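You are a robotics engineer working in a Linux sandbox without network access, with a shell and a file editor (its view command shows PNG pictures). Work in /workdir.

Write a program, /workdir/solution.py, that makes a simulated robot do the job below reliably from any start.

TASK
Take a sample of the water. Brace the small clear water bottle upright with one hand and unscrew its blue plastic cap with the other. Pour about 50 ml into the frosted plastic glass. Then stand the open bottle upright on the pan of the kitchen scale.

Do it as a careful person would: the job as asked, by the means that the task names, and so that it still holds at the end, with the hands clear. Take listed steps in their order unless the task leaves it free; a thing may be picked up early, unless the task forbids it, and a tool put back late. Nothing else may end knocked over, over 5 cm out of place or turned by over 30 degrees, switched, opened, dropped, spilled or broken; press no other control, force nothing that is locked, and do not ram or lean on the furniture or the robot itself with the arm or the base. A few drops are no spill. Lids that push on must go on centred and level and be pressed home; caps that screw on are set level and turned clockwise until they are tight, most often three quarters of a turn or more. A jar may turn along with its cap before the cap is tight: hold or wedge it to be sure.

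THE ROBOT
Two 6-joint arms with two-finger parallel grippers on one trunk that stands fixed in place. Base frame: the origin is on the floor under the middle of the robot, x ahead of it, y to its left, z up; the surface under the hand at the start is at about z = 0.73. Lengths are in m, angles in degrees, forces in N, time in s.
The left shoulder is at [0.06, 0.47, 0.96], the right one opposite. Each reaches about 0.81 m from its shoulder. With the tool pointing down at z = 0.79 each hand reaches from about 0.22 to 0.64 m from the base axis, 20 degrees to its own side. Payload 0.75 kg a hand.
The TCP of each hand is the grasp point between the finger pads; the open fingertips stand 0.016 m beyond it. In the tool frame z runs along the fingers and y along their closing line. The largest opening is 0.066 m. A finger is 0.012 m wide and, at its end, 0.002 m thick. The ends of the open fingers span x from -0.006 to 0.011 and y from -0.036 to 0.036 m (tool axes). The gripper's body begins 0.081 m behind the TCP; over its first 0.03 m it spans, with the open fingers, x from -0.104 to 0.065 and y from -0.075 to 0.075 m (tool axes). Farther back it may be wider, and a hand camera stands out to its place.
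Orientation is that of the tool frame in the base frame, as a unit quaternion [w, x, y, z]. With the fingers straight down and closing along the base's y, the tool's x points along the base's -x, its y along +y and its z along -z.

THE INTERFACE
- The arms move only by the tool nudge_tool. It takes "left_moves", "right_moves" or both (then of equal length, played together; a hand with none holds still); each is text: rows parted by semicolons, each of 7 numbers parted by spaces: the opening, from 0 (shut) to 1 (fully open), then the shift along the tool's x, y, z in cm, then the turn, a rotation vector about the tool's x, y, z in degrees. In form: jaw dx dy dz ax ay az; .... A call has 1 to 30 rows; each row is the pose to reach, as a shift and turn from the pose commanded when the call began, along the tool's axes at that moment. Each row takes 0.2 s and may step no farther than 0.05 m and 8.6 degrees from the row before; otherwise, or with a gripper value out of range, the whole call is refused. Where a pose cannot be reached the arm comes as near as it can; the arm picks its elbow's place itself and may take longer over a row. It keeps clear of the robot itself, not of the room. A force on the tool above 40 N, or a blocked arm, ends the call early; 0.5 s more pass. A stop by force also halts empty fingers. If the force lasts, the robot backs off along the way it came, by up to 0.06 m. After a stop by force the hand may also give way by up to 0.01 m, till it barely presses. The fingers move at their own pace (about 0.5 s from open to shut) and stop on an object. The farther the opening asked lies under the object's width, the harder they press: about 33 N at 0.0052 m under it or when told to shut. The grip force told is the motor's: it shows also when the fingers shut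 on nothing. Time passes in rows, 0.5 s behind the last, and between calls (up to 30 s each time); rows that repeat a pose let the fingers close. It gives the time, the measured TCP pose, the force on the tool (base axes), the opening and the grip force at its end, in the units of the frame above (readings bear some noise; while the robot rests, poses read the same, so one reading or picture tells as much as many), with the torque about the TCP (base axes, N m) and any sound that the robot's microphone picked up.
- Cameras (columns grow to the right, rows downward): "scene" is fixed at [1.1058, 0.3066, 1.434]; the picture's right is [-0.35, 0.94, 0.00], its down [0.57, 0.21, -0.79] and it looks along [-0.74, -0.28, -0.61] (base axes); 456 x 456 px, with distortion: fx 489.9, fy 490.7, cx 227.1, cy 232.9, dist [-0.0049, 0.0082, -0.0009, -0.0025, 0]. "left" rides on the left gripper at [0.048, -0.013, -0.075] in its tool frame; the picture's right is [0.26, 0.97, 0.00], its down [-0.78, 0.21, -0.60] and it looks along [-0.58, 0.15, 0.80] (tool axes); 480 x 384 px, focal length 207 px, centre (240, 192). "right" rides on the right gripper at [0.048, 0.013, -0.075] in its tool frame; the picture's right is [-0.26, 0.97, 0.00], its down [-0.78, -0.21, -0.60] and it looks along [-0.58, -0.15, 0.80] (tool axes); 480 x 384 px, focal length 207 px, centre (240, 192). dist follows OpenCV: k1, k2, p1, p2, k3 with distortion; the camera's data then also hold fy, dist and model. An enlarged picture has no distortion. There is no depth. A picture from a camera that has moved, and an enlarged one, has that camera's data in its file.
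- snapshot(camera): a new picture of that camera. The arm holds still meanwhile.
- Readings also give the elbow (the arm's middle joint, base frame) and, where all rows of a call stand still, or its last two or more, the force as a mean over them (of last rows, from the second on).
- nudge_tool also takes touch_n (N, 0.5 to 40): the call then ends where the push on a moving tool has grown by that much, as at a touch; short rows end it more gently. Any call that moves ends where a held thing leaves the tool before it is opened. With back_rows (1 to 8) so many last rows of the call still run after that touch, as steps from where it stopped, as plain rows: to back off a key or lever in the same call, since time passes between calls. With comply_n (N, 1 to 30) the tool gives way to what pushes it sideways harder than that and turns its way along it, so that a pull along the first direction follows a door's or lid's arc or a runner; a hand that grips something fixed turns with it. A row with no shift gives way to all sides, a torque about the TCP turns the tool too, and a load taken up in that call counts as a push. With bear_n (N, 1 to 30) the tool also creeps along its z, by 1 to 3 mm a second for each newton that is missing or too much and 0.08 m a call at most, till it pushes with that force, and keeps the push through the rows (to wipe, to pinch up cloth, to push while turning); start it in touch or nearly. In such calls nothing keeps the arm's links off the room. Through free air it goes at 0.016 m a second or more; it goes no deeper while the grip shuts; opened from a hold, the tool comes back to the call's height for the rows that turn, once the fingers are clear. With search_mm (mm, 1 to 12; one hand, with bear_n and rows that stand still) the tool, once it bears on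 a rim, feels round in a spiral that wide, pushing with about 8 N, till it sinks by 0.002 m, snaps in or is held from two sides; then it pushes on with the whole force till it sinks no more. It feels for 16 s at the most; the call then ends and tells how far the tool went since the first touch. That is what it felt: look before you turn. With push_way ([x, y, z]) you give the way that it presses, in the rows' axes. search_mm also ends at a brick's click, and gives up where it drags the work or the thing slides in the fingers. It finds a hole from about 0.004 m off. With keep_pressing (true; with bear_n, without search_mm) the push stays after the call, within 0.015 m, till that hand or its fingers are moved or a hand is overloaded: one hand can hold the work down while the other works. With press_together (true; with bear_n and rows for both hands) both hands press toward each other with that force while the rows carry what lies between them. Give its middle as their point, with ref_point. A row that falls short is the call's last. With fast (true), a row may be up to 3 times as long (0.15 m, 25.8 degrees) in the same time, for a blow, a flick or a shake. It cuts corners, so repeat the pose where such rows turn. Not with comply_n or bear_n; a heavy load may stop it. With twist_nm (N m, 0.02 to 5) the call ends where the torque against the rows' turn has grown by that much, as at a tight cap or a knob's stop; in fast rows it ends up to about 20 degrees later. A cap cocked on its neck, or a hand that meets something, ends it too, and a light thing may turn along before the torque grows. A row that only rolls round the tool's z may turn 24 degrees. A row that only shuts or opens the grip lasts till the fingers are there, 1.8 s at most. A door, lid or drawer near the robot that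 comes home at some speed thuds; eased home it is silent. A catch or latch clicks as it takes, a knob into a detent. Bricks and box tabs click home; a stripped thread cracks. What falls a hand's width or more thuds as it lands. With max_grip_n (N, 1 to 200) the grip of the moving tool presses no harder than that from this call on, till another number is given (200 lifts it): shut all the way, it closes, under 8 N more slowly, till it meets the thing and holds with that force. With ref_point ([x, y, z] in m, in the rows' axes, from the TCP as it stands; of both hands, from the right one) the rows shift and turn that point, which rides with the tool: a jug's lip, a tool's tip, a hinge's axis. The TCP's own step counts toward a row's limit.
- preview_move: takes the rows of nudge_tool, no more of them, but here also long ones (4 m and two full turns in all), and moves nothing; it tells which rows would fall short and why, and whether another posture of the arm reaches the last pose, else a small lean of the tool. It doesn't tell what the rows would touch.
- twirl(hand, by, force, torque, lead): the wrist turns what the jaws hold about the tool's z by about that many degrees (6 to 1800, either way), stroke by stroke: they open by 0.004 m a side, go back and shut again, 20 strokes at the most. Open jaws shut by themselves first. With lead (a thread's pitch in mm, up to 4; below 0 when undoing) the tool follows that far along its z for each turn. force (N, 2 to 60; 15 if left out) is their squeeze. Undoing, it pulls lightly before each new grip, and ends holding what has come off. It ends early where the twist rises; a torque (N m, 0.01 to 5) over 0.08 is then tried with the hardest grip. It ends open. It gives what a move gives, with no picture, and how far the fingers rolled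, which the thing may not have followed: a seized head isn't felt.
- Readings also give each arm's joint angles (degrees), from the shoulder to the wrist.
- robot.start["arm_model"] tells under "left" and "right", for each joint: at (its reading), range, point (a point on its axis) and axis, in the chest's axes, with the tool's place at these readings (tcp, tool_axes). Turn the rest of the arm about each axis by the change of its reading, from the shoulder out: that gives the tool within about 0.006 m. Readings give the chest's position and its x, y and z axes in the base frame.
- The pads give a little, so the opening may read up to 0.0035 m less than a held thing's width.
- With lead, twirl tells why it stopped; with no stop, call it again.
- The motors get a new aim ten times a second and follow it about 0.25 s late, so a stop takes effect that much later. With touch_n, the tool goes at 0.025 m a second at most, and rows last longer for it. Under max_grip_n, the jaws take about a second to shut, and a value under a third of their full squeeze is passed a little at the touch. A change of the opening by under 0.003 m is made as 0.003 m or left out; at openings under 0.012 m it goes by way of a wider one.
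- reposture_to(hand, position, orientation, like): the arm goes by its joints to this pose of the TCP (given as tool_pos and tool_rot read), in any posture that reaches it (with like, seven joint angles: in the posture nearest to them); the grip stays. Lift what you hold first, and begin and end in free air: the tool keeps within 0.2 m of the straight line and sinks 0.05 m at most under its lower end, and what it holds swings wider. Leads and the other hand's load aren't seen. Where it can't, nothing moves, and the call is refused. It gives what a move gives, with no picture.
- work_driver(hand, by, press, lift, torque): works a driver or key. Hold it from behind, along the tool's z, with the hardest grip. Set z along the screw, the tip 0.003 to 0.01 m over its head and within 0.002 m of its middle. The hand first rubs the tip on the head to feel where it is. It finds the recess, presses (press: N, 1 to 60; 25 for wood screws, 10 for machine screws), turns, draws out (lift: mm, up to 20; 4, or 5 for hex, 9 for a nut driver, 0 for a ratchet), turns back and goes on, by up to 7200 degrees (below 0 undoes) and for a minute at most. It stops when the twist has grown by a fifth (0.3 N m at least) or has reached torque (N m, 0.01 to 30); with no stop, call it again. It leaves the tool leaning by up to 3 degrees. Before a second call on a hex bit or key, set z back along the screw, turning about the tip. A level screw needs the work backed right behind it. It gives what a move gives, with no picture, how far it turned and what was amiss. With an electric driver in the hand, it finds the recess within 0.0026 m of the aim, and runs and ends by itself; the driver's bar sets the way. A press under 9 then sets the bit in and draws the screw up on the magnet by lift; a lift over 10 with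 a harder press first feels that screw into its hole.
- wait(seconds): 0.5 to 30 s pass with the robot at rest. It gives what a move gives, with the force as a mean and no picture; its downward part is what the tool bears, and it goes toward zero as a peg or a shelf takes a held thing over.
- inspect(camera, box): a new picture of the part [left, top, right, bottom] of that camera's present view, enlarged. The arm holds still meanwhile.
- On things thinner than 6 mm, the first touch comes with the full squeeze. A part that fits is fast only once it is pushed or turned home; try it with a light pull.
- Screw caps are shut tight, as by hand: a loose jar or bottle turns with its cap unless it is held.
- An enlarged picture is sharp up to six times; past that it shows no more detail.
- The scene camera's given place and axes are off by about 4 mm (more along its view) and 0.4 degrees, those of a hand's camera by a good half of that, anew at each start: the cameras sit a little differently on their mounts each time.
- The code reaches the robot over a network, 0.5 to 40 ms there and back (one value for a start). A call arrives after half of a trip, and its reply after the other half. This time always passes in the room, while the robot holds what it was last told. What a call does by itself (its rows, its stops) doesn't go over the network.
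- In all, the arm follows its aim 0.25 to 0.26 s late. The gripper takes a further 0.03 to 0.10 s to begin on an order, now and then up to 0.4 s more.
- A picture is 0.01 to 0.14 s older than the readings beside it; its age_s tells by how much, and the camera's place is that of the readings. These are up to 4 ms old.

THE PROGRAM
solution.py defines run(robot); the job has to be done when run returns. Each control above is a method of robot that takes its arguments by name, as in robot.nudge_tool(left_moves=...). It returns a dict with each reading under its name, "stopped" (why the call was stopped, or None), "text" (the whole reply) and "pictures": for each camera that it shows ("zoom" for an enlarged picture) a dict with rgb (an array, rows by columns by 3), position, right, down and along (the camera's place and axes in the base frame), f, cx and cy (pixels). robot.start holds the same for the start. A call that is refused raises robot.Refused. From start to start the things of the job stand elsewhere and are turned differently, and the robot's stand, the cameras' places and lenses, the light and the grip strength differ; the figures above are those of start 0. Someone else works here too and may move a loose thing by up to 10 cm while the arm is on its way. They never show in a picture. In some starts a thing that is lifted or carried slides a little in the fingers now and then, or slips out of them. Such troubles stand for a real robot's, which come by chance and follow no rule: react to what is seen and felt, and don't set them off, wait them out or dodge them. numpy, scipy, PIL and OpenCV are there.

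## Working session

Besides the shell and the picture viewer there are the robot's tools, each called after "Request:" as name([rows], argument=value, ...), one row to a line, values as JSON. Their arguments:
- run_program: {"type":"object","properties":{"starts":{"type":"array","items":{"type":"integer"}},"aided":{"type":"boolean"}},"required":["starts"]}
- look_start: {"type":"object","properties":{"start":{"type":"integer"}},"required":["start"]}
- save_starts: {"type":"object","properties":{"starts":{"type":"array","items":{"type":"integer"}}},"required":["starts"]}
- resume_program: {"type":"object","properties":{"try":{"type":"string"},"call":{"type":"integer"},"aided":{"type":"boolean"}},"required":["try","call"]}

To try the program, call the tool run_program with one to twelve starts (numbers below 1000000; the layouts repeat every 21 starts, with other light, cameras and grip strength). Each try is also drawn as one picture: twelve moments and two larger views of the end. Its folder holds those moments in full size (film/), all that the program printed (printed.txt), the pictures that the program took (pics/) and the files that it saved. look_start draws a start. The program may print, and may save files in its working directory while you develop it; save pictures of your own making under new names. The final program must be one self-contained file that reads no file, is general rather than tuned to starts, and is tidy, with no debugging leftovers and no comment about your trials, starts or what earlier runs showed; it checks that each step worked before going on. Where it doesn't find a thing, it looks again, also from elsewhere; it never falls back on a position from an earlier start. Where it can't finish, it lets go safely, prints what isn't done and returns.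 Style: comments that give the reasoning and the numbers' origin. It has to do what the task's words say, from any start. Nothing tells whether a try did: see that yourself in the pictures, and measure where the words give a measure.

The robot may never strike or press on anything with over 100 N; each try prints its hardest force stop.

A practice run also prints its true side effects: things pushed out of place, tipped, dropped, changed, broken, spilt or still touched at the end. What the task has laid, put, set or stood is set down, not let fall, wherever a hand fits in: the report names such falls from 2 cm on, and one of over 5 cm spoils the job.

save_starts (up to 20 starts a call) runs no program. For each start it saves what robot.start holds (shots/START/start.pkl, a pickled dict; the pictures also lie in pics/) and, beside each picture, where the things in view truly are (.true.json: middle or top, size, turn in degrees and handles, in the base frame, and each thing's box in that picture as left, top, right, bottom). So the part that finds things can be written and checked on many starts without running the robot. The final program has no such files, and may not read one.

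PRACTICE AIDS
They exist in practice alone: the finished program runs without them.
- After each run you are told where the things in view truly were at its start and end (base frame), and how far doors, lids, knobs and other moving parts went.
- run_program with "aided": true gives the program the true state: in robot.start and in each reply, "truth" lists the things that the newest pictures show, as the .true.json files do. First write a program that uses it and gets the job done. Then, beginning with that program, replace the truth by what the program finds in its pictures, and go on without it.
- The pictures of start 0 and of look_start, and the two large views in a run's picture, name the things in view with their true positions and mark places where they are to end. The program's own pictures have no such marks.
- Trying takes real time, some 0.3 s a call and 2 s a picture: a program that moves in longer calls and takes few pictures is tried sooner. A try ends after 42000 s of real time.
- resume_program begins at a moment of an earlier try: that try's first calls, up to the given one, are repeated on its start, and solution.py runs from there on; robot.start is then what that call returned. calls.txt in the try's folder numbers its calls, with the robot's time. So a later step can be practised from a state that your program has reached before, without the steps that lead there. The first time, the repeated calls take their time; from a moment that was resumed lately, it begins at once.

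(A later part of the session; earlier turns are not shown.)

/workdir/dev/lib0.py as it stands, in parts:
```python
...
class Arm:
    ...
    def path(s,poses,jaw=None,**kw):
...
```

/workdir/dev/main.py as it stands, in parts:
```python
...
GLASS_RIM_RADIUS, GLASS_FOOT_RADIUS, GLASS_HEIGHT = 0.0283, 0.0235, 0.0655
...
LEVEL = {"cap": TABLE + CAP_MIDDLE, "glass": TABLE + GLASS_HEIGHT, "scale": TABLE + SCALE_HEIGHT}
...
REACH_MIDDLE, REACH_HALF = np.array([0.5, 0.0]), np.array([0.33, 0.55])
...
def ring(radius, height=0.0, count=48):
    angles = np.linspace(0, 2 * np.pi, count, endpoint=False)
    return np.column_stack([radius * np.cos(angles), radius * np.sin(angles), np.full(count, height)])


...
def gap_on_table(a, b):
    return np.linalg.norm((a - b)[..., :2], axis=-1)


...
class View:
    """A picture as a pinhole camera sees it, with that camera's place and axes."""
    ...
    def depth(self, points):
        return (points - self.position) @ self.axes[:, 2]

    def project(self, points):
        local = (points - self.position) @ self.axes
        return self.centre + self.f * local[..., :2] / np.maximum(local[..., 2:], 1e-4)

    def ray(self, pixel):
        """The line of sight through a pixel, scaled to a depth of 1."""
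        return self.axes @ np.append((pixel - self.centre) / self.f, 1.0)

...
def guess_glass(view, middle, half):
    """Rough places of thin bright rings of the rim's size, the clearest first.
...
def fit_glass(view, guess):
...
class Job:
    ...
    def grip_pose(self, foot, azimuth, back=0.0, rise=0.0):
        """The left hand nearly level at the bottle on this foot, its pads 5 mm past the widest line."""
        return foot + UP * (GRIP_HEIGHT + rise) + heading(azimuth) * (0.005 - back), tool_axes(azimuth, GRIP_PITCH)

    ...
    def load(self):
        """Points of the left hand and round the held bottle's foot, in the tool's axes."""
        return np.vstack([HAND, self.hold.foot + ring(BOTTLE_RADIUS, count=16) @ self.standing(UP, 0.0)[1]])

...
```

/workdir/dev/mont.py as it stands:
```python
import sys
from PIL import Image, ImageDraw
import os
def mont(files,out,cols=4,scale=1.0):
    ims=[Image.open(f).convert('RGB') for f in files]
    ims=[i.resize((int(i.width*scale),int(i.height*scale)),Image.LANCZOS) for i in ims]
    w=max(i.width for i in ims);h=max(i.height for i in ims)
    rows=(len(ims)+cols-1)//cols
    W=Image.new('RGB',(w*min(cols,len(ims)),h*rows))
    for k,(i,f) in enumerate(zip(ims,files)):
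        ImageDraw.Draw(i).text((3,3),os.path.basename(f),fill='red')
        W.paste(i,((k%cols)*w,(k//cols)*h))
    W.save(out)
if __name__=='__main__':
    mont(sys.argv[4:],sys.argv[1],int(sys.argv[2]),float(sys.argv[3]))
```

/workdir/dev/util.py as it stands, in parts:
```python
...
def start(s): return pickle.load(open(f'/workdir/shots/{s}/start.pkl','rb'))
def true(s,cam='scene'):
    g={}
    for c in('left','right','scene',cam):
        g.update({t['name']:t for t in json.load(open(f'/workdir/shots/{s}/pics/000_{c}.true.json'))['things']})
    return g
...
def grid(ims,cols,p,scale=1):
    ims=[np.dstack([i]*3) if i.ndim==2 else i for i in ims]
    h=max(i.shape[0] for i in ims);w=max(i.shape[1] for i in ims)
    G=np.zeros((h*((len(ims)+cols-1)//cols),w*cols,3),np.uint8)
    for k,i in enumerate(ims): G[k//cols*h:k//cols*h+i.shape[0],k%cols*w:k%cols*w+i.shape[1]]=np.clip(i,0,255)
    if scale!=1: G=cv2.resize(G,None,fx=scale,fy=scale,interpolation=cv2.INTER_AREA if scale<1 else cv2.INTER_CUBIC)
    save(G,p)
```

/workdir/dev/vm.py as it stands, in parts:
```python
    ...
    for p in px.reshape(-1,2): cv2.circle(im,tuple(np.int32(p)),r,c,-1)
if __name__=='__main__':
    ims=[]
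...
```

View /tmp/m.png

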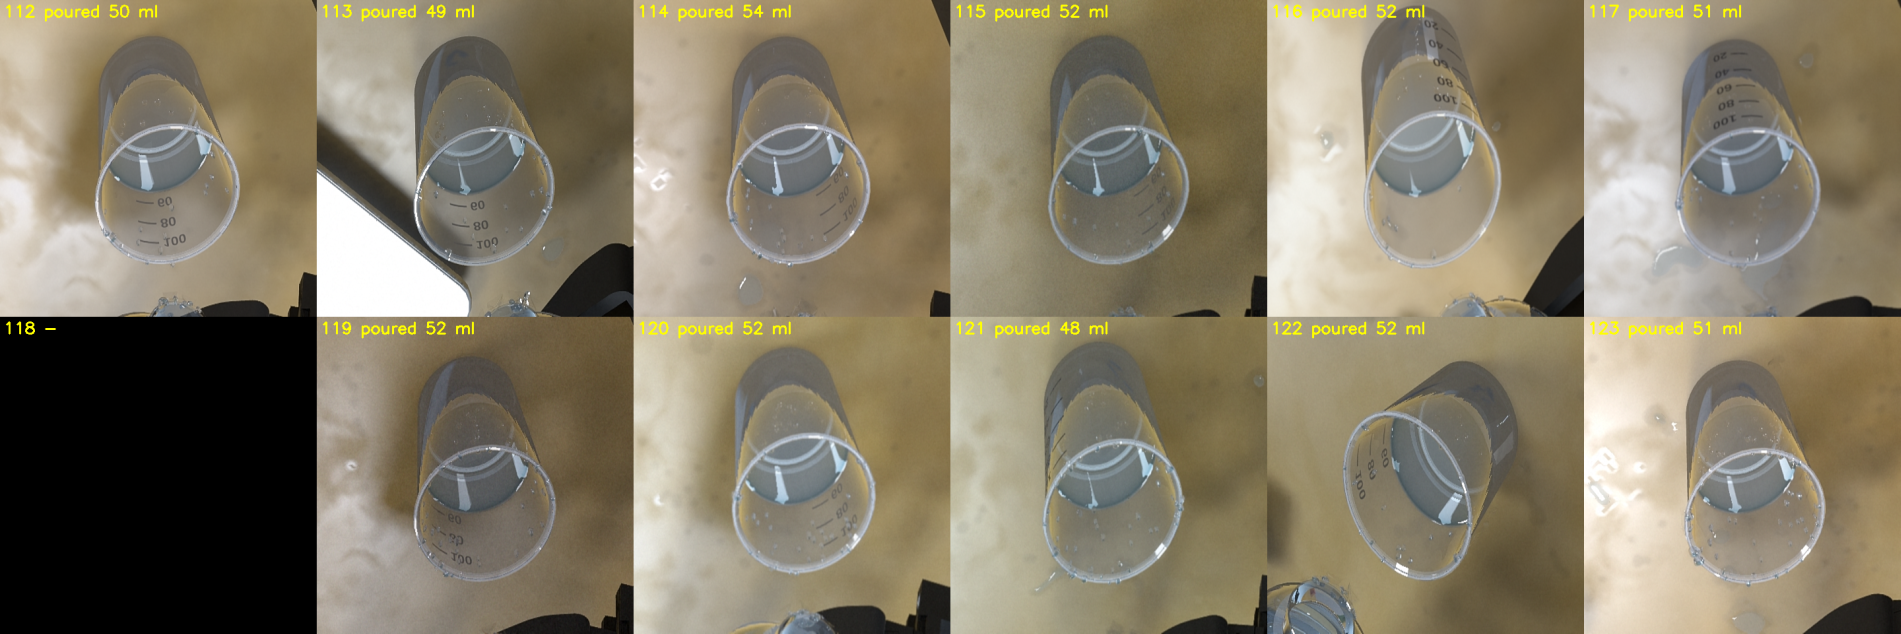

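```bash
cd /workdir && grep -vE "GAUGE|MOUTH|HELD" runs/039_start120/log.txt | cut -c1-150 | sed -n '1,135p' | grep -vE "settle|glide"; ls runs/039_start120/pics | grep png | head -70 | tr '\n' ' '; ls runs/039_start120/film
```

```text
#1 t=0.1 sight scene cap True NEW miss 0.6 err [nan nan nan]
#2 t=0.5 sight scene glass False
#3 t=0.8 sight scene glass False
#4 t=1.0 sight scene glass False
#5 t=1.1 sight scene glass False
#6 t=2.7 sight scene scale True NEW miss 0.0 err [nan nan nan]
#7 t=3.4   l.swing at [ 279.   80. 1053.] off [-0.1 -0.1 -0.3] dq [ 0.   0.   0.1  0.  -0.1  0. ] sag [ 0.  -1.2  0.   0.   0.   0. ] gap 0.066 F [0.7
#10 t=8.1   r.swing at [ 291. -752. 1080.] off [-0.2  0.1 -0.2] dq [-0.1  0.   0.   0.1  0.1 -0. ] sag [ 0.  -1.2  0.   0.   0.   0. ] gap 0.066 F [7.
#13 t=12.9 >> locate glass (<<run_path>.Arm object at 0x7fc374a3d2b0>, <<run_path>.Arm object at 0x7fc3749fe350>)
#14 t=13.2 sight scene glass False
#15 t=13.4 sight scene glass False
#16 t=13.6 sight scene glass False
#17 t=13.8 sight scene glass True NEW miss 2.3 err [nan nan nan]
#17 t=13.8 << locate None bottle None None None @ None
#17 t=13.8 >> survey left 4
#20 t=18.1 sight scene cap True  miss 0.1 err [nan nan nan]
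#21 t=18.3 sight left cap True  miss 0.1 err [nan nan nan]
#22 t=18.5 sight scene glass True  miss 2.4 err [nan nan nan]
#23 t=18.6 sight left glass True  miss 0.8 err [nan nan nan]
#27 t=27.1 sight scene cap True  miss 0.3 err [nan nan nan]
#28 t=27.3 sight left cap True  miss 0.8 err [nan nan nan]
#29 t=27.5 sight scene glass True  miss 2.2 err [nan nan nan]
#30 t=27.7 sight left glass True NEW miss 7.7 err [nan nan nan]
#33 t=31.7 sight scene cap True  miss 0.2 err [nan nan nan]
#34 t=31.9 sight left cap True  miss 1.3 err [nan nan nan]
#35 t=32.1 sight scene glass True  miss 2.0 err [nan nan nan]
#36 t=32.3 sight left glass True NEW miss 4.5 err [nan nan nan]
#39 t=36.1 sight scene cap True  miss 0.3 err [nan nan nan]
#40 t=36.3 sight left cap True  miss 0.5 err [nan nan nan]
#41 t=36.5 sight scene glass True NEW miss 2.3 err [nan nan nan]
#42 t=36.8 sight left glass False
#43 t=40.4 << survey None bottle None None None @ None
#43 t=40.4 >> survey right 3
#46 t=44.7 sight scene cap True  miss 0.2 err [nan nan nan]
#47 t=44.9 sight right cap True  miss 0.3 err [nan nan nan]
#48 t=45.1 sight scene glass True  miss 1.9 err [nan nan nan]
#49 t=45.2 sight right glass False
#52 t=50.4 sight scene cap True  miss 0.4 err [nan nan nan]
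#53 t=50.6 sight right cap True  miss 0.2 err [nan nan nan]
#54 t=50.9 sight scene glass True  miss 1.7 err [nan nan nan]
#55 t=51.2 sight right glass False
#58 t=55.2 sight scene cap True  miss 0.4 err [nan nan nan]
#59 t=55.3 sight right cap True  miss 0.8 err [nan nan nan]
#60 t=55.7 sight scene glass True  miss 1.7 err [nan nan nan]
#61 t=56.0 sight right glass True  miss 4.2 err [nan nan nan]
#62 t=60.6 << survey None bottle None None None @ None
#62 t=60.6 >> locate cap (<<run_path>.Arm object at 0x7fc3749fe350>,)
#63 t=60.8 sight scene cap True  miss 0.3 err [nan nan nan]
#63 t=60.8 << locate None bottle None None None @ None
#63 t=60.8 >> locate glass (<<run_path>.Arm object at 0x7fc3749fe350>,)
#64 t=61.0 sight scene glass True  miss 1.3 err [nan nan nan]
#64 t=61.0 << locate None bottle None None None @ None
#64 t=61.1 >> work_spot
#64 t=61.2 << work_spot [ 0.395 -0.1    0.918] bottle None None None @ None
#64 t=61.2 >> move_bottle [ 0.395 -0.1    0.918]
#64 t=61.2 >> take_cap 75 0 25
#66 t=65.8   r.move at [ 538. -171. 1012.] off [ 2.   0.9 -3.6] dq [ 0.   0.8 -0.8 -0.1  0.3  0.3] sag [-0.  -1.6 -0.3  0.2  0.1 -0.3] gap 0.066 F [20
#68 t=66.8 sight right cap True  miss 0.6 err [nan nan nan]
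#69 t=68.5   r.move at [ 533. -171.  962.] off [-3.3  1.   0.6] dq [ 0.2 -0.5  0.8  0.3 -0.3 -0.5] sag [-0.  -1.4 -0.6 -0.   0.1  0.1] gap 0.066 F [6.
#71 t=69.6 sight right cap True  miss 0.6 err [nan nan nan]
#72 t=71.1   r.move at [ 539. -172.  928.] off [2.1 0.  2.1] dq [-0.2  0.  -0.4  0.1 -0.  -0.2] sag [ 0.  -1.3 -0.2 -0.1 -0.2  0.1] gap 0.066 F [2.8, 
#79 t=76.8 sight right cap True  miss 0.8 err [nan nan nan]
#80 t=77.7   r.move at [ 539. -171.  928.] off [2.1 0.6 1.8] dq [ 0.  -0.1 -0.1 -0.2 -0.5 -0.1] sag [ 0.  -1.4 -0.3  0.1  0.2  0.2] gap 0.066 F [11.3,
#85 t=84.6   r.grip at [ 535. -171.  925.] off [-1.8  0.5 -1. ] dq [ 0.1 -0.1  0.3  0.1 -0.1  0.2] sag [ 0.  -1.4 -0.2  0.1 -0.1  0. ] gap 0.0292 F [1
#85 t=84.6 << take_cap True bottle None None None @ None
#86 t=86.0   r.move at [ 533. -172.  931.] off [-3.6 -0.5 -7.5] dq [ 0.1  0.3  0.7  0.3  0.1 -0. ] sag [ 0.  -1.7 -0.8 -0.1 -0.1  0. ] gap 0.0292 F [-
#88 t=90.4   r.move at [ 395. -103.  942.] off [ 2.  -0.5 -0.1] dq [-0.2 -0.   0.1  0.  -0.4 -0.2] sag [ 0.2 -1.9 -0.8 -0.2  0.2  0.2] gap 0.029 F [14
#89 t=92.1   r.move at [ 394. -101.  927.] off [0.5 1.  4.7] dq [ 0.1 -0.4 -0.3 -0.1  0.2  0.1] sag [ 0.2 -1.9 -0.8 -0.2  0.2  0.2] gap 0.0292 F [2.3,
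#89 t=92.1   r.sink at [ 394. -101.  927.] off [0.5 1.  4.7] dq [ 0.1 -0.4 -0.3 -0.1  0.2  0.1] sag [ 0.2 -1.9 -0.8 -0.2  0.2  0.2] gap 0.0292 F [2.3,
#90 t=93.9   r.release at [ 394. -101.  927.] off [0.9 1.3 4.4] dq [ 0.1 -0.3 -0.2 -0.4 -0.   0.2] sag [ 0.2 -1.9 -0.8 -0.2  0.2  0.2] gap 0.066 F [-2
#91 t=95.7   r.move at [ 393. -101.  988.] off [0.1 1.  5.4] dq [ 0.2 -0.2 -0.7 -0.2  0.6  0.3] sag [ 0.1 -1.7 -0.3 -0.  -0.2 -0. ] gap 0.066 F [-0.2,
#92 t=95.9 sight right cap True  miss 0.5 err [nan nan nan]
#92 t=95.9 << move_bottle None bottle None None None @ None
#93 t=96.9   r.move at [ 393. -102. 1033.] off [-0.5 -0.3  3.1] dq [ 0.1 -0.5  0.2 -0.2 -0.2  0.2] sag [ 0.  -1.3 -0.4  0.1 -0.1 -0.2] gap 0.066 F [-1
#94 t=100.3 >> locate cap (<<run_path>.Arm object at 0x7fc3749fe350>,)
#95 t=100.6 sight scene cap True  miss 1.2 err [nan nan nan]
#95 t=100.6 << locate None bottle None None None @ None
#95 t=100.6 >> locate glass (<<run_path>.Arm object at 0x7fc3749fe350>,)
#96 t=100.7 sight scene glass False
#98 t=101.1 sight scene glass True NEW miss 3.5 err [nan nan nan]
#98 t=101.1 << locate None bottle None None None @ None
#98 t=101.2 >> grip_bottle -69.30779336714507
#99 t=104.0   l.swing at [ 440.  210. 1069.] off [1.4 1.3 9.4] dq [-0.1 -0.9 -0.7  0.8  0.9 -0.1] sag [ 0.1 -0.9 -0.5  0.   0.2  0.3] gap 0.066 F [1.6
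#101 t=107.6   l.move at [348.  27. 957.] off [-0.7 -2.   1.6] dq [ 0.1 -0.1 -0.4 -0.6  0.3  0.5] sag [-0.  -0.9 -0.5 -0.  -0.   0.2] gap 0.066 F [1.3
#102 t=107.8 sight scene glass False
#103 t=108.2 sight left cap True  miss 1.6 err [nan nan nan]
#103 t=108.2 >> close_on_bottle [ 0.3974 -0.0958  0.73  ] -69.30779336714507
#104 t=110.3   l.move at [368. -16. 833.] off [ 0.6 -0.1 -1.9] dq [-0.1  0.4 -0.2 -0.3 -0.1  0. ] sag [ 0.1 -1.2 -0.3  0.2  0.1  0.1] gap 0.066 F [-6.
LABEL 111 0.025 [-0.6  1.8  0. ] 1.75
#112 t=117.6   l.move at [379. -41. 835.] off [ 1.8  1.2 -0.1] dq [-0.3  0.1 -0.  -0.3 -0.3  0. ] sag [ 0.1 -1.2 -0.3  0.2 -0.1 -0.2] gap 0.066 F [-7.
LABEL 114 0.025 [ 1.3 -2.8  0.1] 1.75
#115 t=120.0   l.move at [380. -50. 836.] off [0.2 0.1 0.6] dq [ 0.1 -0.2  0.1  0.5  0.3 -0.2] sag [ 0.  -1.1 -0.3 -0.  -0.4  0. ] gap 0.066 F [-6.4, 
#116 t=122.7   l.move at [ 400. -101.  833.] off [ 0.3  0.1 -1.9] dq [-0.2  0.3 -0.2 -0.8 -0.3  0.5] sag [ 0.2 -1.4 -0.2  0.6 -0.2 -0.4] gap 0.066 F [
#117 t=125.4   l.grip at [ 401. -102.  834.] off [ 0.8 -0.3 -1.4] dq [-0.1  0.3 -0.3 -0.  -0.   0.2] sag [ 0.2 -1.4 -0.2  0.6 -0.2 -0.4] gap 0.0513 F 
#117 t=125.4 << close_on_bottle True bottle None None None @ None
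#117 t=125.4 << grip_bottle None bottle None None None @ None
#117 t=125.4 >> unscrew
#117 t=125.5 >> take_cap 90 -160 25
#119 t=131.8   r.move at [ 397.  -96. 1019.] off [-1.1  0.9  0.1] dq [ 0.   0.1 -0.2  0.4  0.2  0. ] sag [ 0.1 -1.1 -0.3 -0.2 -0.3  0.1] gap 0.066 F [
#120 t=132.0 sight right cap True  miss 0.7 err [nan nan nan]
#121 t=133.7   r.move at [396. -93. 966.] off [1.2 1.5 0. ] dq [ 0.1  0.3 -0.5 -0.2  0.   0.2] sag [-0.  -1.1  0.1  0.  -0.3 -0. ] gap 0.066 F [4.4, 3
#122 t=133.9 sight right cap True  miss 0.4 err [nan nan nan]
#123 t=135.4   r.move at [394. -94. 926.] off [-0.7  0.3 -3. ] dq [ 0.1 -0.   0.7 -0.1 -0.8  0.1] sag [-0.  -1.1 -0.4  0.1  0.3 -0.1] gap 0.066 F [2.5
#126 t=137.4 sight right cap True  miss 0.9 err [nan nan nan]
#127 t=138.3   r.move at [394. -93. 928.] off [-0.8  1.2 -0.8] dq [ 0.1  0.2 -0.2  0.2  0.1 -0.3] sag [-0.  -1.4 -0.1 -0.2 -0.1  0.1] gap 0.066 F [4.5
#133 t=146.2   r.grip at [395. -96. 929.] off [ 0.5 -0.9  0.3] dq [-0.1 -0.2  0.3 -0.1 -0.2 -0. ] sag [-0.  -1.4 -0.3 -0.1  0.   0. ] gap 0.0292 F [5.
#133 t=146.2 << take_cap True bottle None None None @ None
000_left.png 000_right.png 000_scene.png 001_zoom.png 002_zoom.png 003_zoom.png 004_zoom.png 005_zoom.png 006_zoom.png 010_left.png 014_right.png 015_scene.png 016_zoom.png 017_zoom.png 018_zoom.png 019_zoom.png 022_left.png 023_zoom.png 024_zoom.png 025_zoom.png 026_zoom.png 030_left.png 031_zoom.png 032_zoom.png 033_zoom.png 034_zoom.png 037_left.png 038_zoom.png 039_zoom.png 040_zoom.png 041_zoom.png 043_left.png 044_zoom.png 045_zoom.png 046_zoom.png 047_zoom.png 051_right.png 052_zoom.png 053_zoom.png 054_zoom.png 055_zoom.png 058_right.png 059_zoom.png 060_zoom.png 061_zoom.png 062_zoom.png 064_right.png 065_zoom.png 066_zoom.png 067_zoom.png 069_zoom.png 072_zoom.png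 073_zoom.png 078_zoom.png 081_zoom.png 091_zoom.png 107_zoom.png 110_zoom.png 111_zoom.png 112_scene.png 113_zoom.png 118_zoom.png 119_zoom.png 128_left.png 131_left.png 139_zoom.png 141_zoom.png 145_zoom.png 168_left.png 173_left.png 00_0s.png
01_13s.png
02_31s.png
03_55s.png
04_71s.png
05_90s.png
06_114s.png
07_138s.png
08_165s.png
09_193s.png
10_226s.png
11_263s.png
```

View /workdir/runs/039_start120/film.png

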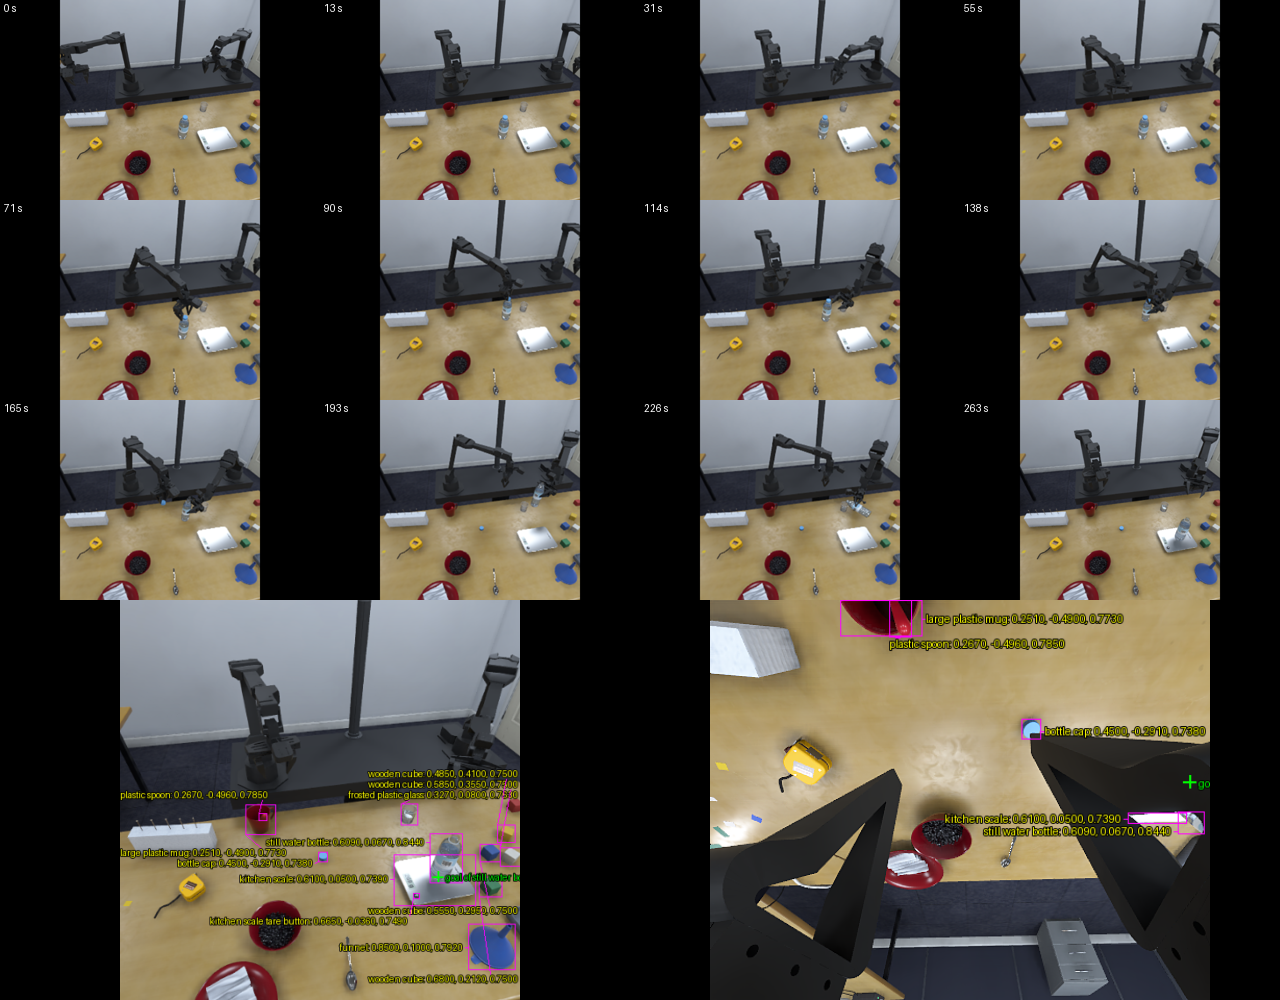

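```bash
cd /workdir && P=runs/039_start120/pics; python dev/mont.py /tmp/m.png 6 0.66 $P/000_scene.png $P/002_zoom.png $P/003_zoom.png $P/004_zoom.png $P/005_zoom.png $P/016_zoom.png $P/017_zoom.png $P/018_zoom.png $P/019_zoom.png $P/026_zoom.png $P/034_zoom.png $P/041_zoom.png $P/047_zoom.png $P/055_zoom.png $P/067_zoom.png $P/111_zoom.png $P/113_zoom.png $P/118_zoom.png; cat $P/000_scene.json; cat $P/002_zoom.json
```

```text
{"position": [1.1129, -0.4328, 1.5869], "right": [0.1881, 0.9821, 0.0], "down": [0.6496, -0.1244, -0.75], "along": [-0.7366, 0.1411, -0.6615], "f": 341.9, "cx": 227.1, "cy": 232.9, "fy": 342.4, "dist": [-0.0049, 0.0082, -0.0009, -0.0025, 0], "model": "radial", "age_s": 0.064}{"position": [1.1129, -0.4328, 1.5869], "right": [0.1881, 0.9821, 0.0], "down": [0.6496, -0.1244, -0.75], "along": [-0.7366, 0.1411, -0.6615], "f": 2946.5, "cx": 835.6, "cy": 127.9, "age_s": 0.098}
```

View /tmp/m.png

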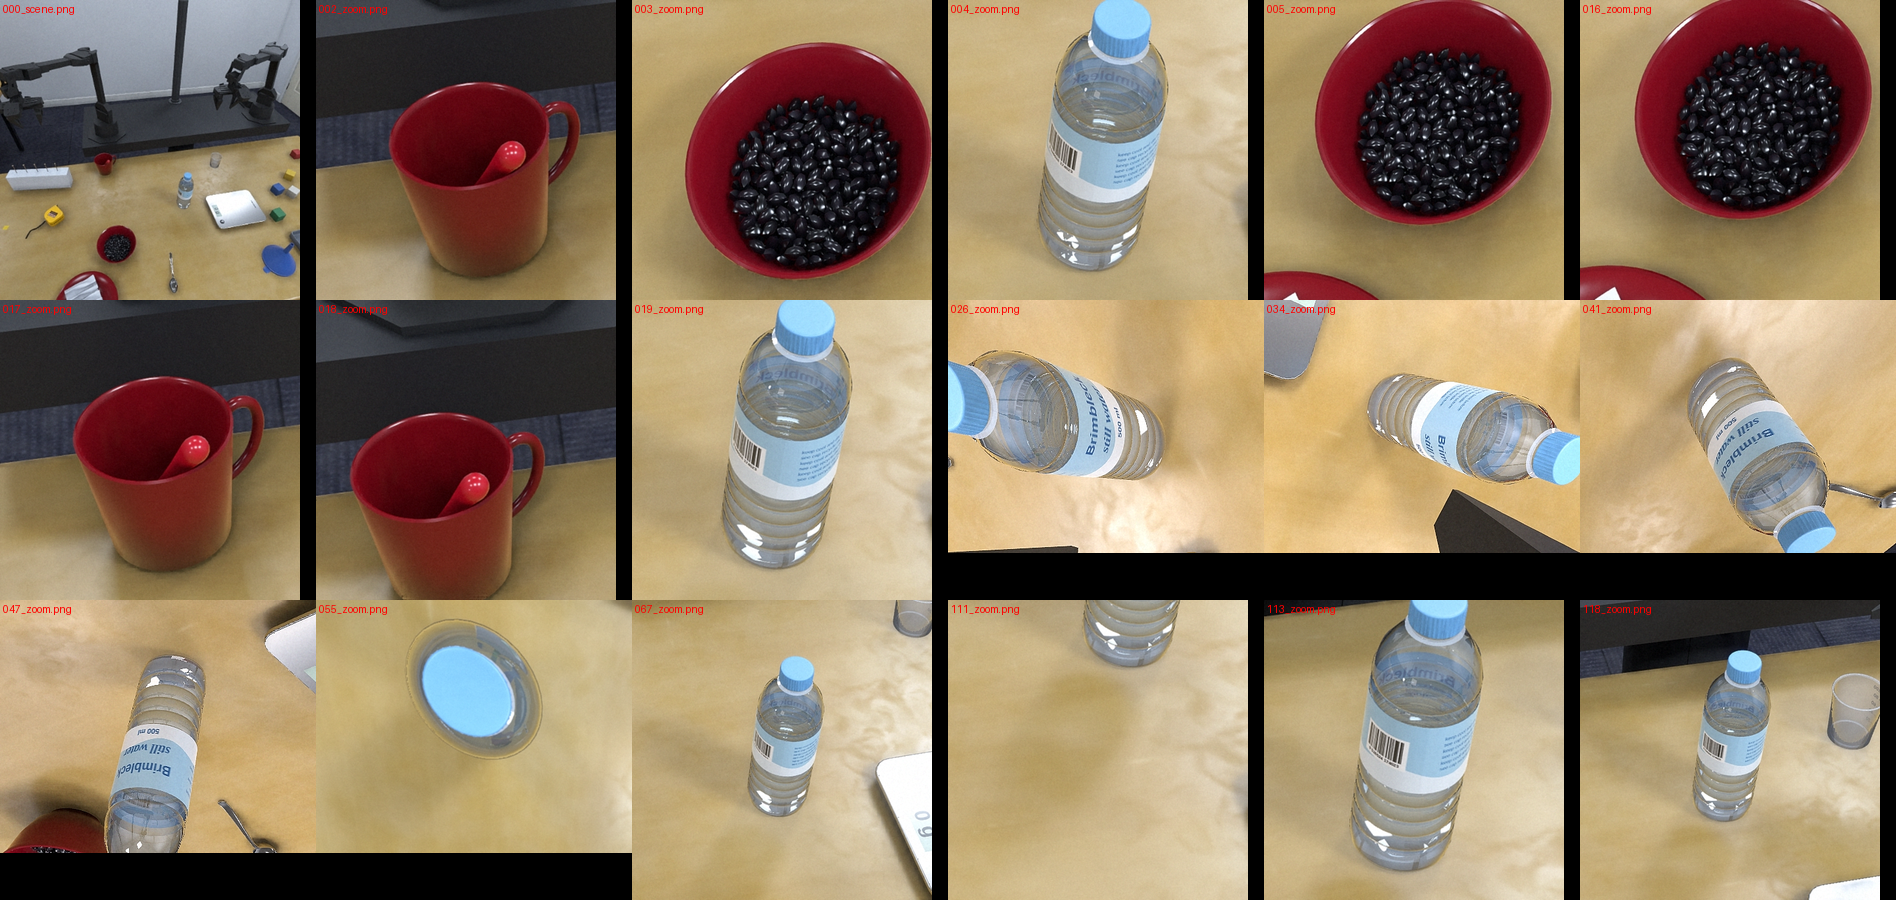

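Request:
save_starts(starts=[100,101,102,103,104,105,106,107,108,109,110,111])

```text
shots/100: start.pkl, pics/000_scene.true.json, pics/000_right.true.json, pics/000_left.true.json
shots/101: start.pkl, pics/000_scene.true.json, pics/000_right.true.json, pics/000_left.true.json
shots/102: start.pkl, pics/000_scene.true.json, pics/000_right.true.json, pics/000_left.true.json
shots/103: start.pkl, pics/000_scene.true.json, pics/000_right.true.json, pics/000_left.true.json
shots/104: start.pkl, pics/000_scene.true.json, pics/000_right.true.json, pics/000_left.true.json
shots/105: start.pkl, pics/000_scene.true.json, pics/000_right.true.json, pics/000_left.true.json
shots/106: start.pkl, pics/000_scene.true.json, pics/000_right.true.json, pics/000_left.true.json
shots/107: start.pkl, pics/000_scene.true.json, pics/000_right.true.json, pics/000_left.true.json
shots/108: start.pkl, pics/000_scene.true.json, pics/000_right.true.json, pics/000_left.true.json
shots/109: start.pkl, pics/000_scene.true.json, pics/000_right.true.json, pics/000_left.true.json
shots/110: start.pkl, pics/000_scene.true.json, pics/000_right.true.json, pics/000_left.true.json
shots/111: start.pkl, pics/000_scene.true.json, pics/000_right.true.json, pics/000_left.true.json
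```

Request:
save_starts(starts=[112,113,114,115,116,117,118,119,120,121,122,123])

```text
shots/112: start.pkl, pics/000_scene.true.json, pics/000_right.true.json, pics/000_left.true.json
shots/113: start.pkl, pics/000_scene.true.json, pics/000_right.true.json, pics/000_left.true.json
shots/114: start.pkl, pics/000_scene.true.json, pics/000_right.true.json, pics/000_left.true.json
shots/115: start.pkl, pics/000_scene.true.json, pics/000_right.true.json, pics/000_left.true.json
shots/116: start.pkl, pics/000_scene.true.json, pics/000_right.true.json, pics/000_left.true.json
shots/117: start.pkl, pics/000_scene.true.json, pics/000_right.true.json, pics/000_left.true.json
shots/118: start.pkl, pics/000_scene.true.json, pics/000_right.true.json, pics/000_left.true.json
shots/119: start.pkl, pics/000_scene.true.json, pics/000_right.true.json, pics/000_left.true.json
shots/120: start.pkl, pics/000_scene.true.json, pics/000_right.true.json, pics/000_left.true.json
shots/121: start.pkl, pics/000_scene.true.json, pics/000_right.true.json, pics/000_left.true.json
shots/122: start.pkl, pics/000_scene.true.json, pics/000_right.true.json, pics/000_left.true.json
shots/123: start.pkl, pics/000_scene.true.json, pics/000_right.true.json, pics/000_left.true.json
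```

```bash
cd /workdir && cat dev/util.py | head -40; ls shots/120 shots/120/pics; head -c 700 shots/120/pics/*scene.true.json; nproc; for d in runs/03*; do echo -n "$(basename $d):$(ls $d/pics 2>/dev/null | grep -c zoom.png) "; done
```

```text
import json,pickle,numpy as np,cv2
from PIL import Image
def load(path):
    path=path.replace('.png','')
    c=json.load(open(path+'.json'))
    for k in('position','right','down','along','dist'):
        if k in c:c[k]=np.array(c[k],float)
    c['rgb']=np.array(Image.open(path+'.png').convert('RGB'));return c
def start(s): return pickle.load(open(f'/workdir/shots/{s}/start.pkl','rb'))
def true(s,cam='scene'):
    g={}
    for c in('left','right','scene',cam):
        g.update({t['name']:t for t in json.load(open(f'/workdir/shots/{s}/pics/000_{c}.true.json'))['things']})
    return g
def save(a,p): Image.fromarray(np.clip(a,0,255).astype(np.uint8)).save(p)
def grid(ims,cols,p,scale=1):
    ims=[np.dstack([i]*3) if i.ndim==2 else i for i in ims]
    h=max(i.shape[0] for i in ims);w=max(i.shape[1] for i in ims)
    G=np.zeros((h*((len(ims)+cols-1)//cols),w*cols,3),np.uint8)
    for k,i in enumerate(ims): G[k//cols*h:k//cols*h+i.shape[0],k%cols*w:k%cols*w+i.shape[1]]=np.clip(i,0,255)
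    if scale!=1: G=cv2.resize(G,None,fx=scale,fy=scale,interpolation=cv2.INTER_AREA if scale<1 else cv2.INTER_CUBIC)
    save(G,p)
shots/120:
pics
start.pkl

shots/120/pics:
000_left.json
000_left.png
000_left.true.json
000_right.json
000_right.png
000_right.true.json
000_scene.json
000_scene.png
000_scene.true.json
{"time_s": 0.0, "things": [{"name": "still water bottle", "centre": [0.537, -0.165, 0.826], "size": [0.062, 0.062, 0.192], "yaw": -115.0, "tilt": 0, "foot_top_z": [0.73, 0.922], "box": [268, 269, 295, 318]}, {"name": "frosted plastic glass", "centre": [0.326, 0.076, 0.763], "size": [0.058, 0.058, 0.066], "yaw": 106.0, "tilt": 0, "foot_top_z": [0.73, 0.796], "box": [319, 232, 338, 256]}, {"name": "kitchen scale pan", "top": [0.61, 0.068, 0.748], "size": [0.146, 0.14], "yaw": 0.0}, {"name": "steel nail", "centre": [0.29, -0.85, 0.835], "size": [0.005, 0.005, 0.073], "yaw": -97.0, "tilt": 0, "foot_top_z": [0.798, 0.871]}, {"name": "steel nail", "centre": [0.285, -0.897, 0.835], "size": [0.005, 2
030_start14:0 030_start16:0 030_start17:0 030_start18:0 030_start2:0 030_start8:0 031_start33:0 031_start36:0 031_start40:0 031_start41:0 031_start42:0 031_start43:0 031_start45:0 031_start49:0 031_start53:0 032_start40:348 032_start49:264 033_start14:146 033_start2:141 033_start33:143 033_start40:153 033_start49:141 033_start53:125 034_start17:141 034_start40:139 034_start43:157 034_start7:126 035_start43:44 036_start43:3 037_start43:82 038_start100:128 038_start101:131 038_start102:138 038_start103:138 038_start104:153 038_start105:125 038_start106:124 038_start107:133 038_start108:138 038_start109:137 038_start110:132 038_start111:126 039_start112:136 039_start113:124 039_start114:128 039_start115:139 039_start116:125 039_start117:129 039_start118:46 039_start119:153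 039_start120:136 039_start121:297 039_start122:127 039_start123:124 
```

```bash
cd /workdir && cat > dev/t41.py <<'E'
import sys,glob; sys.path.insert(0,'dev')
from main import *
from util import *
for s in sorted(int(d[6:]) for d in glob.glob('shots/*')):
    v=View(start(s)['pictures']['scene'],'scene'); T=true(s)
    g=np.array(T['frosted plastic glass']['centre'])+[0,0,.0325]; b=np.array(T['still water bottle']['centre'])
    G=[x for x in guess_glass(v,REACH_MIDDLE,REACH_HALF)]
    r=[i for i,x in enumerate(G) if gap_on_table(x,g)<.04]
    print('%d:%s(%.0f)'%(s,r[:1],v.f/v.depth(g)),end='  ')
E
python dev/t41.py; echo; cat > dev/t42.py <<'E'
# candidates for the glass in all early zoom pictures
import sys,glob,pickle; sys.path.insert(0,'dev')
from main import *
from util import *
out=[]
for d in sorted(glob.glob('runs/03[2-9]_*')):
    s=int(d[14:])
    try: T=true(s)
    except FileNotFoundError: T=true(s%21)
    g=np.array(T['frosted plastic glass']['centre'])+[0,0,.0325]
    F=sorted(glob.glob(d+'/pics/*_zoom.png'))
    if len(F)<45: continue
    sc=np.array(json.load(open(d+'/pics/000_scene.json'))['position']) if glob.glob(d+'/pics/000_scene.json') else None
    for f in F[:48]+F[-8:]:
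        v=View(load(f)); ray=v.ray(v.size/2)
        if ray[2]>-.2: continue
        mid=v.position+ray*(LEVEL['glass']-v.position[2])/ray[2]
        seen=[]
        for guess in guess_glass(v,mid,0.11):
            p,share=fit_glass(v,guess)
            if share>.35 and abs(p[2]-LEVEL['glass'])<.025+.06*abs(p[2]-v.position[2]) and all(np.linalg.norm(v.project(p)-q)>5 for q in seen):
                seen.append(v.project(p)); out.append(dict(f=f,p=p,share=share,off=gap_on_table(p,g),scene=sc is not None and np.allclose(sc,v.position)))
pickle.dump(out,open('dev/cands.pkl','wb')); print(len(out))
E
time python dev/t42.py
```

```text
0:[0](578)  1:[0](296)  2:[0](666)  3:[0](363)  4:[0](647)  5:[0](521)  6:[0](444)  7:[0](578)  8:[0](560)  9:[0](532)  10:[0](480)  11:[0](703)  12:[0](356)  13:[0](586)  14:[0](566)  15:[0](361)  16:[0](574)  17:[0](508)  18:[0](552)  19:[0](567)  20:[0](516)  21:[0](578)  22:[1](273)  23:[0](553)  24:[0](581)  25:[0](536)  26:[0](327)  27:[0](500)  28:[0](471)  29:[0](527)  30:[0](574)  31:[0](502)  32:[0](490)  33:[0](465)  34:[0](501)  35:[0](503)  36:[0](385)  37:[0](430)  38:[0](388)  39:[0](440)  100:[0](367)  101:[0](618)  102:[0](627)  103:[0](495)  104:[0](490)  105:[0](645)  106:[0](296)  107:[0](561)  108:[0](497)  109:[0](597)  110:[0](574)  111:[0](390)  112:[0](567)  113:[0](504)  114:[0](538)  115:[0](510)  116:[0](515)  117:[0](507)  118:[0](549)  119:[0](489)  120:[](291)  121:[0](440)  122:[0](522)  123:[0](528)  
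3257
real	4m19.446s
user	4m4.210s
sys	0m13.530s
```

```bash
cd /workdir && cat > dev/t43.py <<'E'
import sys,glob,pickle; sys.path.insert(0,'dev')
from main import *
from util import *
C=pickle.load(open('dev/cands.pkl','rb'))
for name,sel in (('scene near',lambda c:c['scene'] and c['off']<.025),('scene far',lambda c:c['scene'] and c['off']>=.025),('hand near',lambda c:not c['scene'] and c['off']<.06),('hand far',lambda c:not c['scene'] and c['off']>=.06)):
    print(name,np.histogram([c['share'] for c in C if sel(c)],np.arange(.35,1.06,.05))[0])
def tile(c):
    v=View(load(c['f'])); px=v.project(c['p']); r=v.f/v.depth(c['p'])*.06
    M=np.array([[r/80,0,px[0]-r],[0,r/80,px[1]-r]]); im=cv2.warpAffine(v.rgb,M,(160,160),flags=cv2.WARP_INVERSE_MAP|cv2.INTER_LINEAR)
    for q in (v.project(c['p']+ring(GLASS_RIM_RADIUS,0,16))-px)*80/r+80: cv2.circle(im,tuple(np.int32(q)),1,(255,0,0),-1)
    cv2.putText(im,'%s %.2f %.0f'%(c['f'].split('/')[1][9:],c['share'],c['off']*1000),(2,12),0,.45,(255,255,0),1); return im
if __name__=='__main__':
    far=sorted([c for c in C if c['off']>=(.025 if c['scene'] else .06) and c['share']>.5],key=lambda c:-c['share'])
    print(len(far)); grid([tile(c) for c in far[::max(1,len(far)//72+1)]],12,'/tmp/m.png')
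E
python dev/t43.py
```

```text
scene near [ 19   6   5   4   2   2   1   4   1   2  12  40  69 321]
scene far [243 129 126 194  73  65  11   3   0   0   0   0   0   2]
hand near [ 17   6   6   1   6   9   7  15  36  35  91 132 196 144]
hand far [392 233 224 223  83  45  17   3   2   0   0   0   0   0]
557
```

View /tmp/m.png

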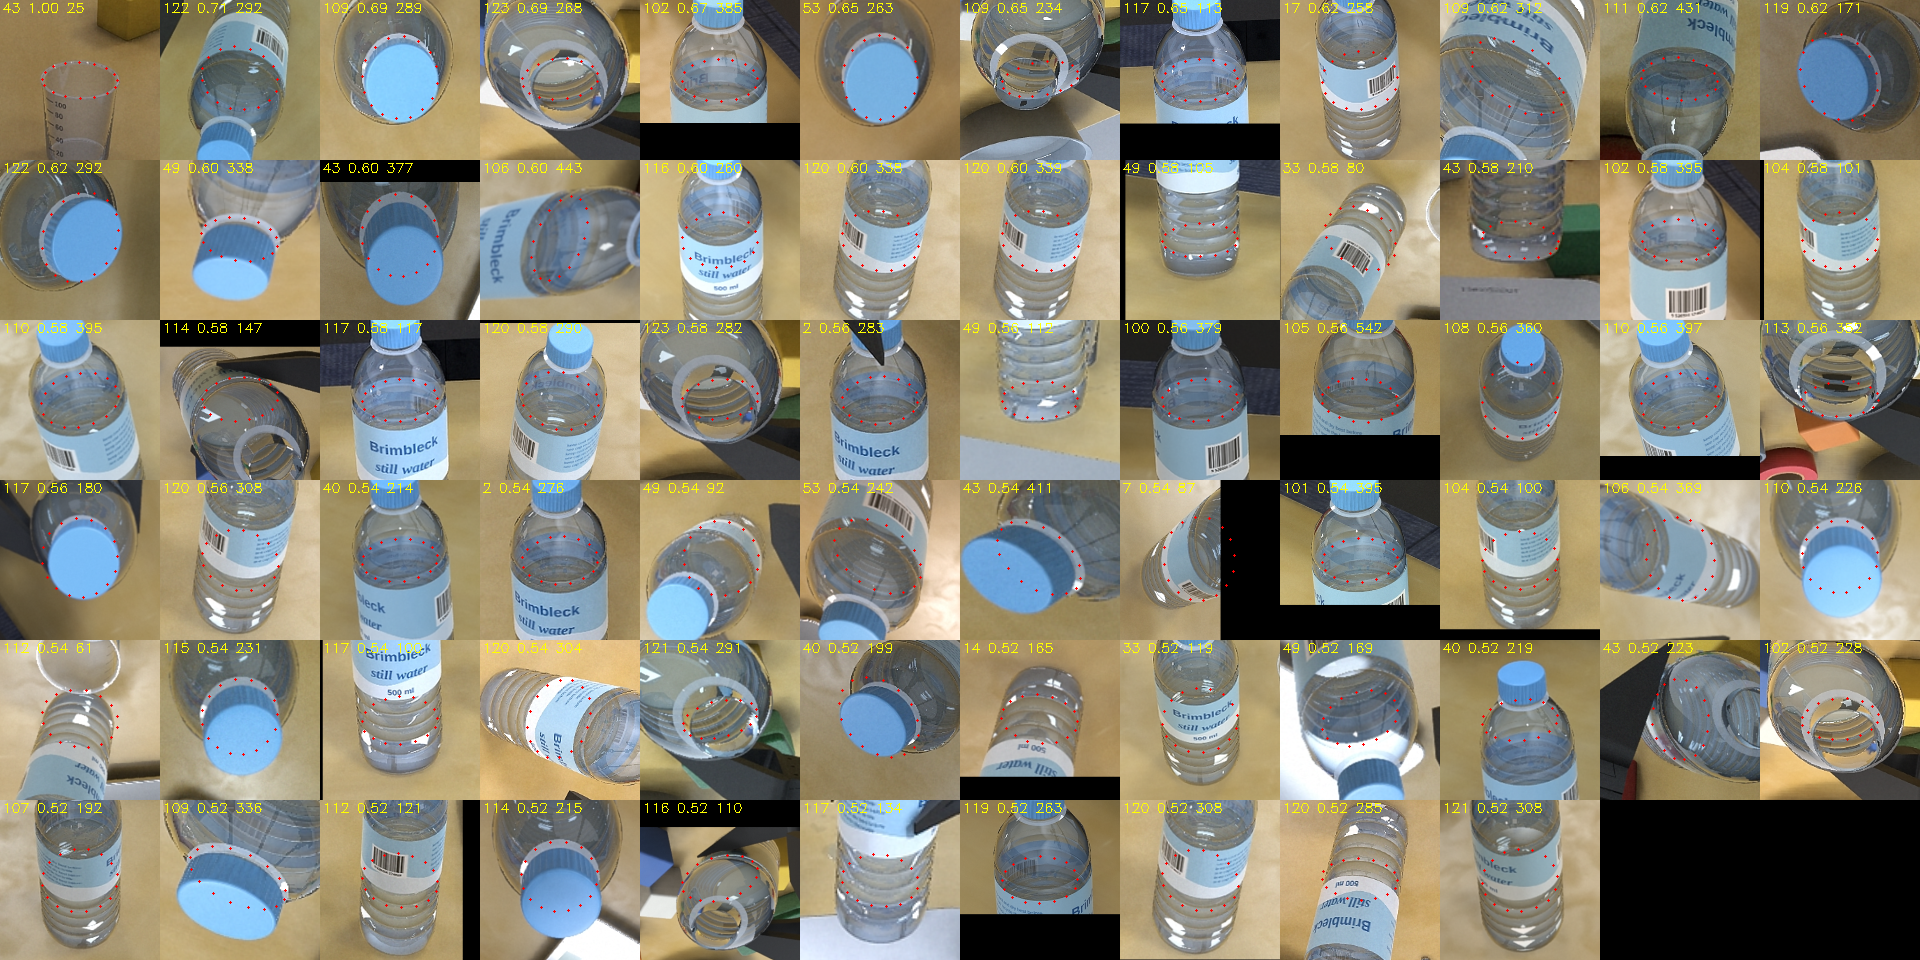

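```bash
cd /workdir && cat > dev/t44.py <<'E'
import sys; sys.path.insert(0,'dev')
from t43 import *
import collections
by=collections.defaultdict(list)
for c in C:
    if c['off']<(.03 if c['scene'] else .06): by[c['f']].append(c)
B=sorted([max(v,key=lambda c:c['share']) for v in by.values()],key=lambda c:c['share'])
print('best per picture',len(B),np.histogram([c['share'] for c in B],np.arange(.35,1.06,.05))[0])
L=[c for c in B if .45<c['share']<.79]; print(len(L))
far=sorted([c for c in C if c['off']>=(.03 if c['scene'] else .06) and c['share']>.69],key=lambda c:-c['share'])
grid([tile(c) for c in L[:72]]+[tile(c) for c in far],12,'/tmp/m.png')
E
python dev/t44.py | tail -2
```

```text
best per picture 1157 [ 12   4   9   5   8  11   8  19  37  37 103 172 265 467]
89
```

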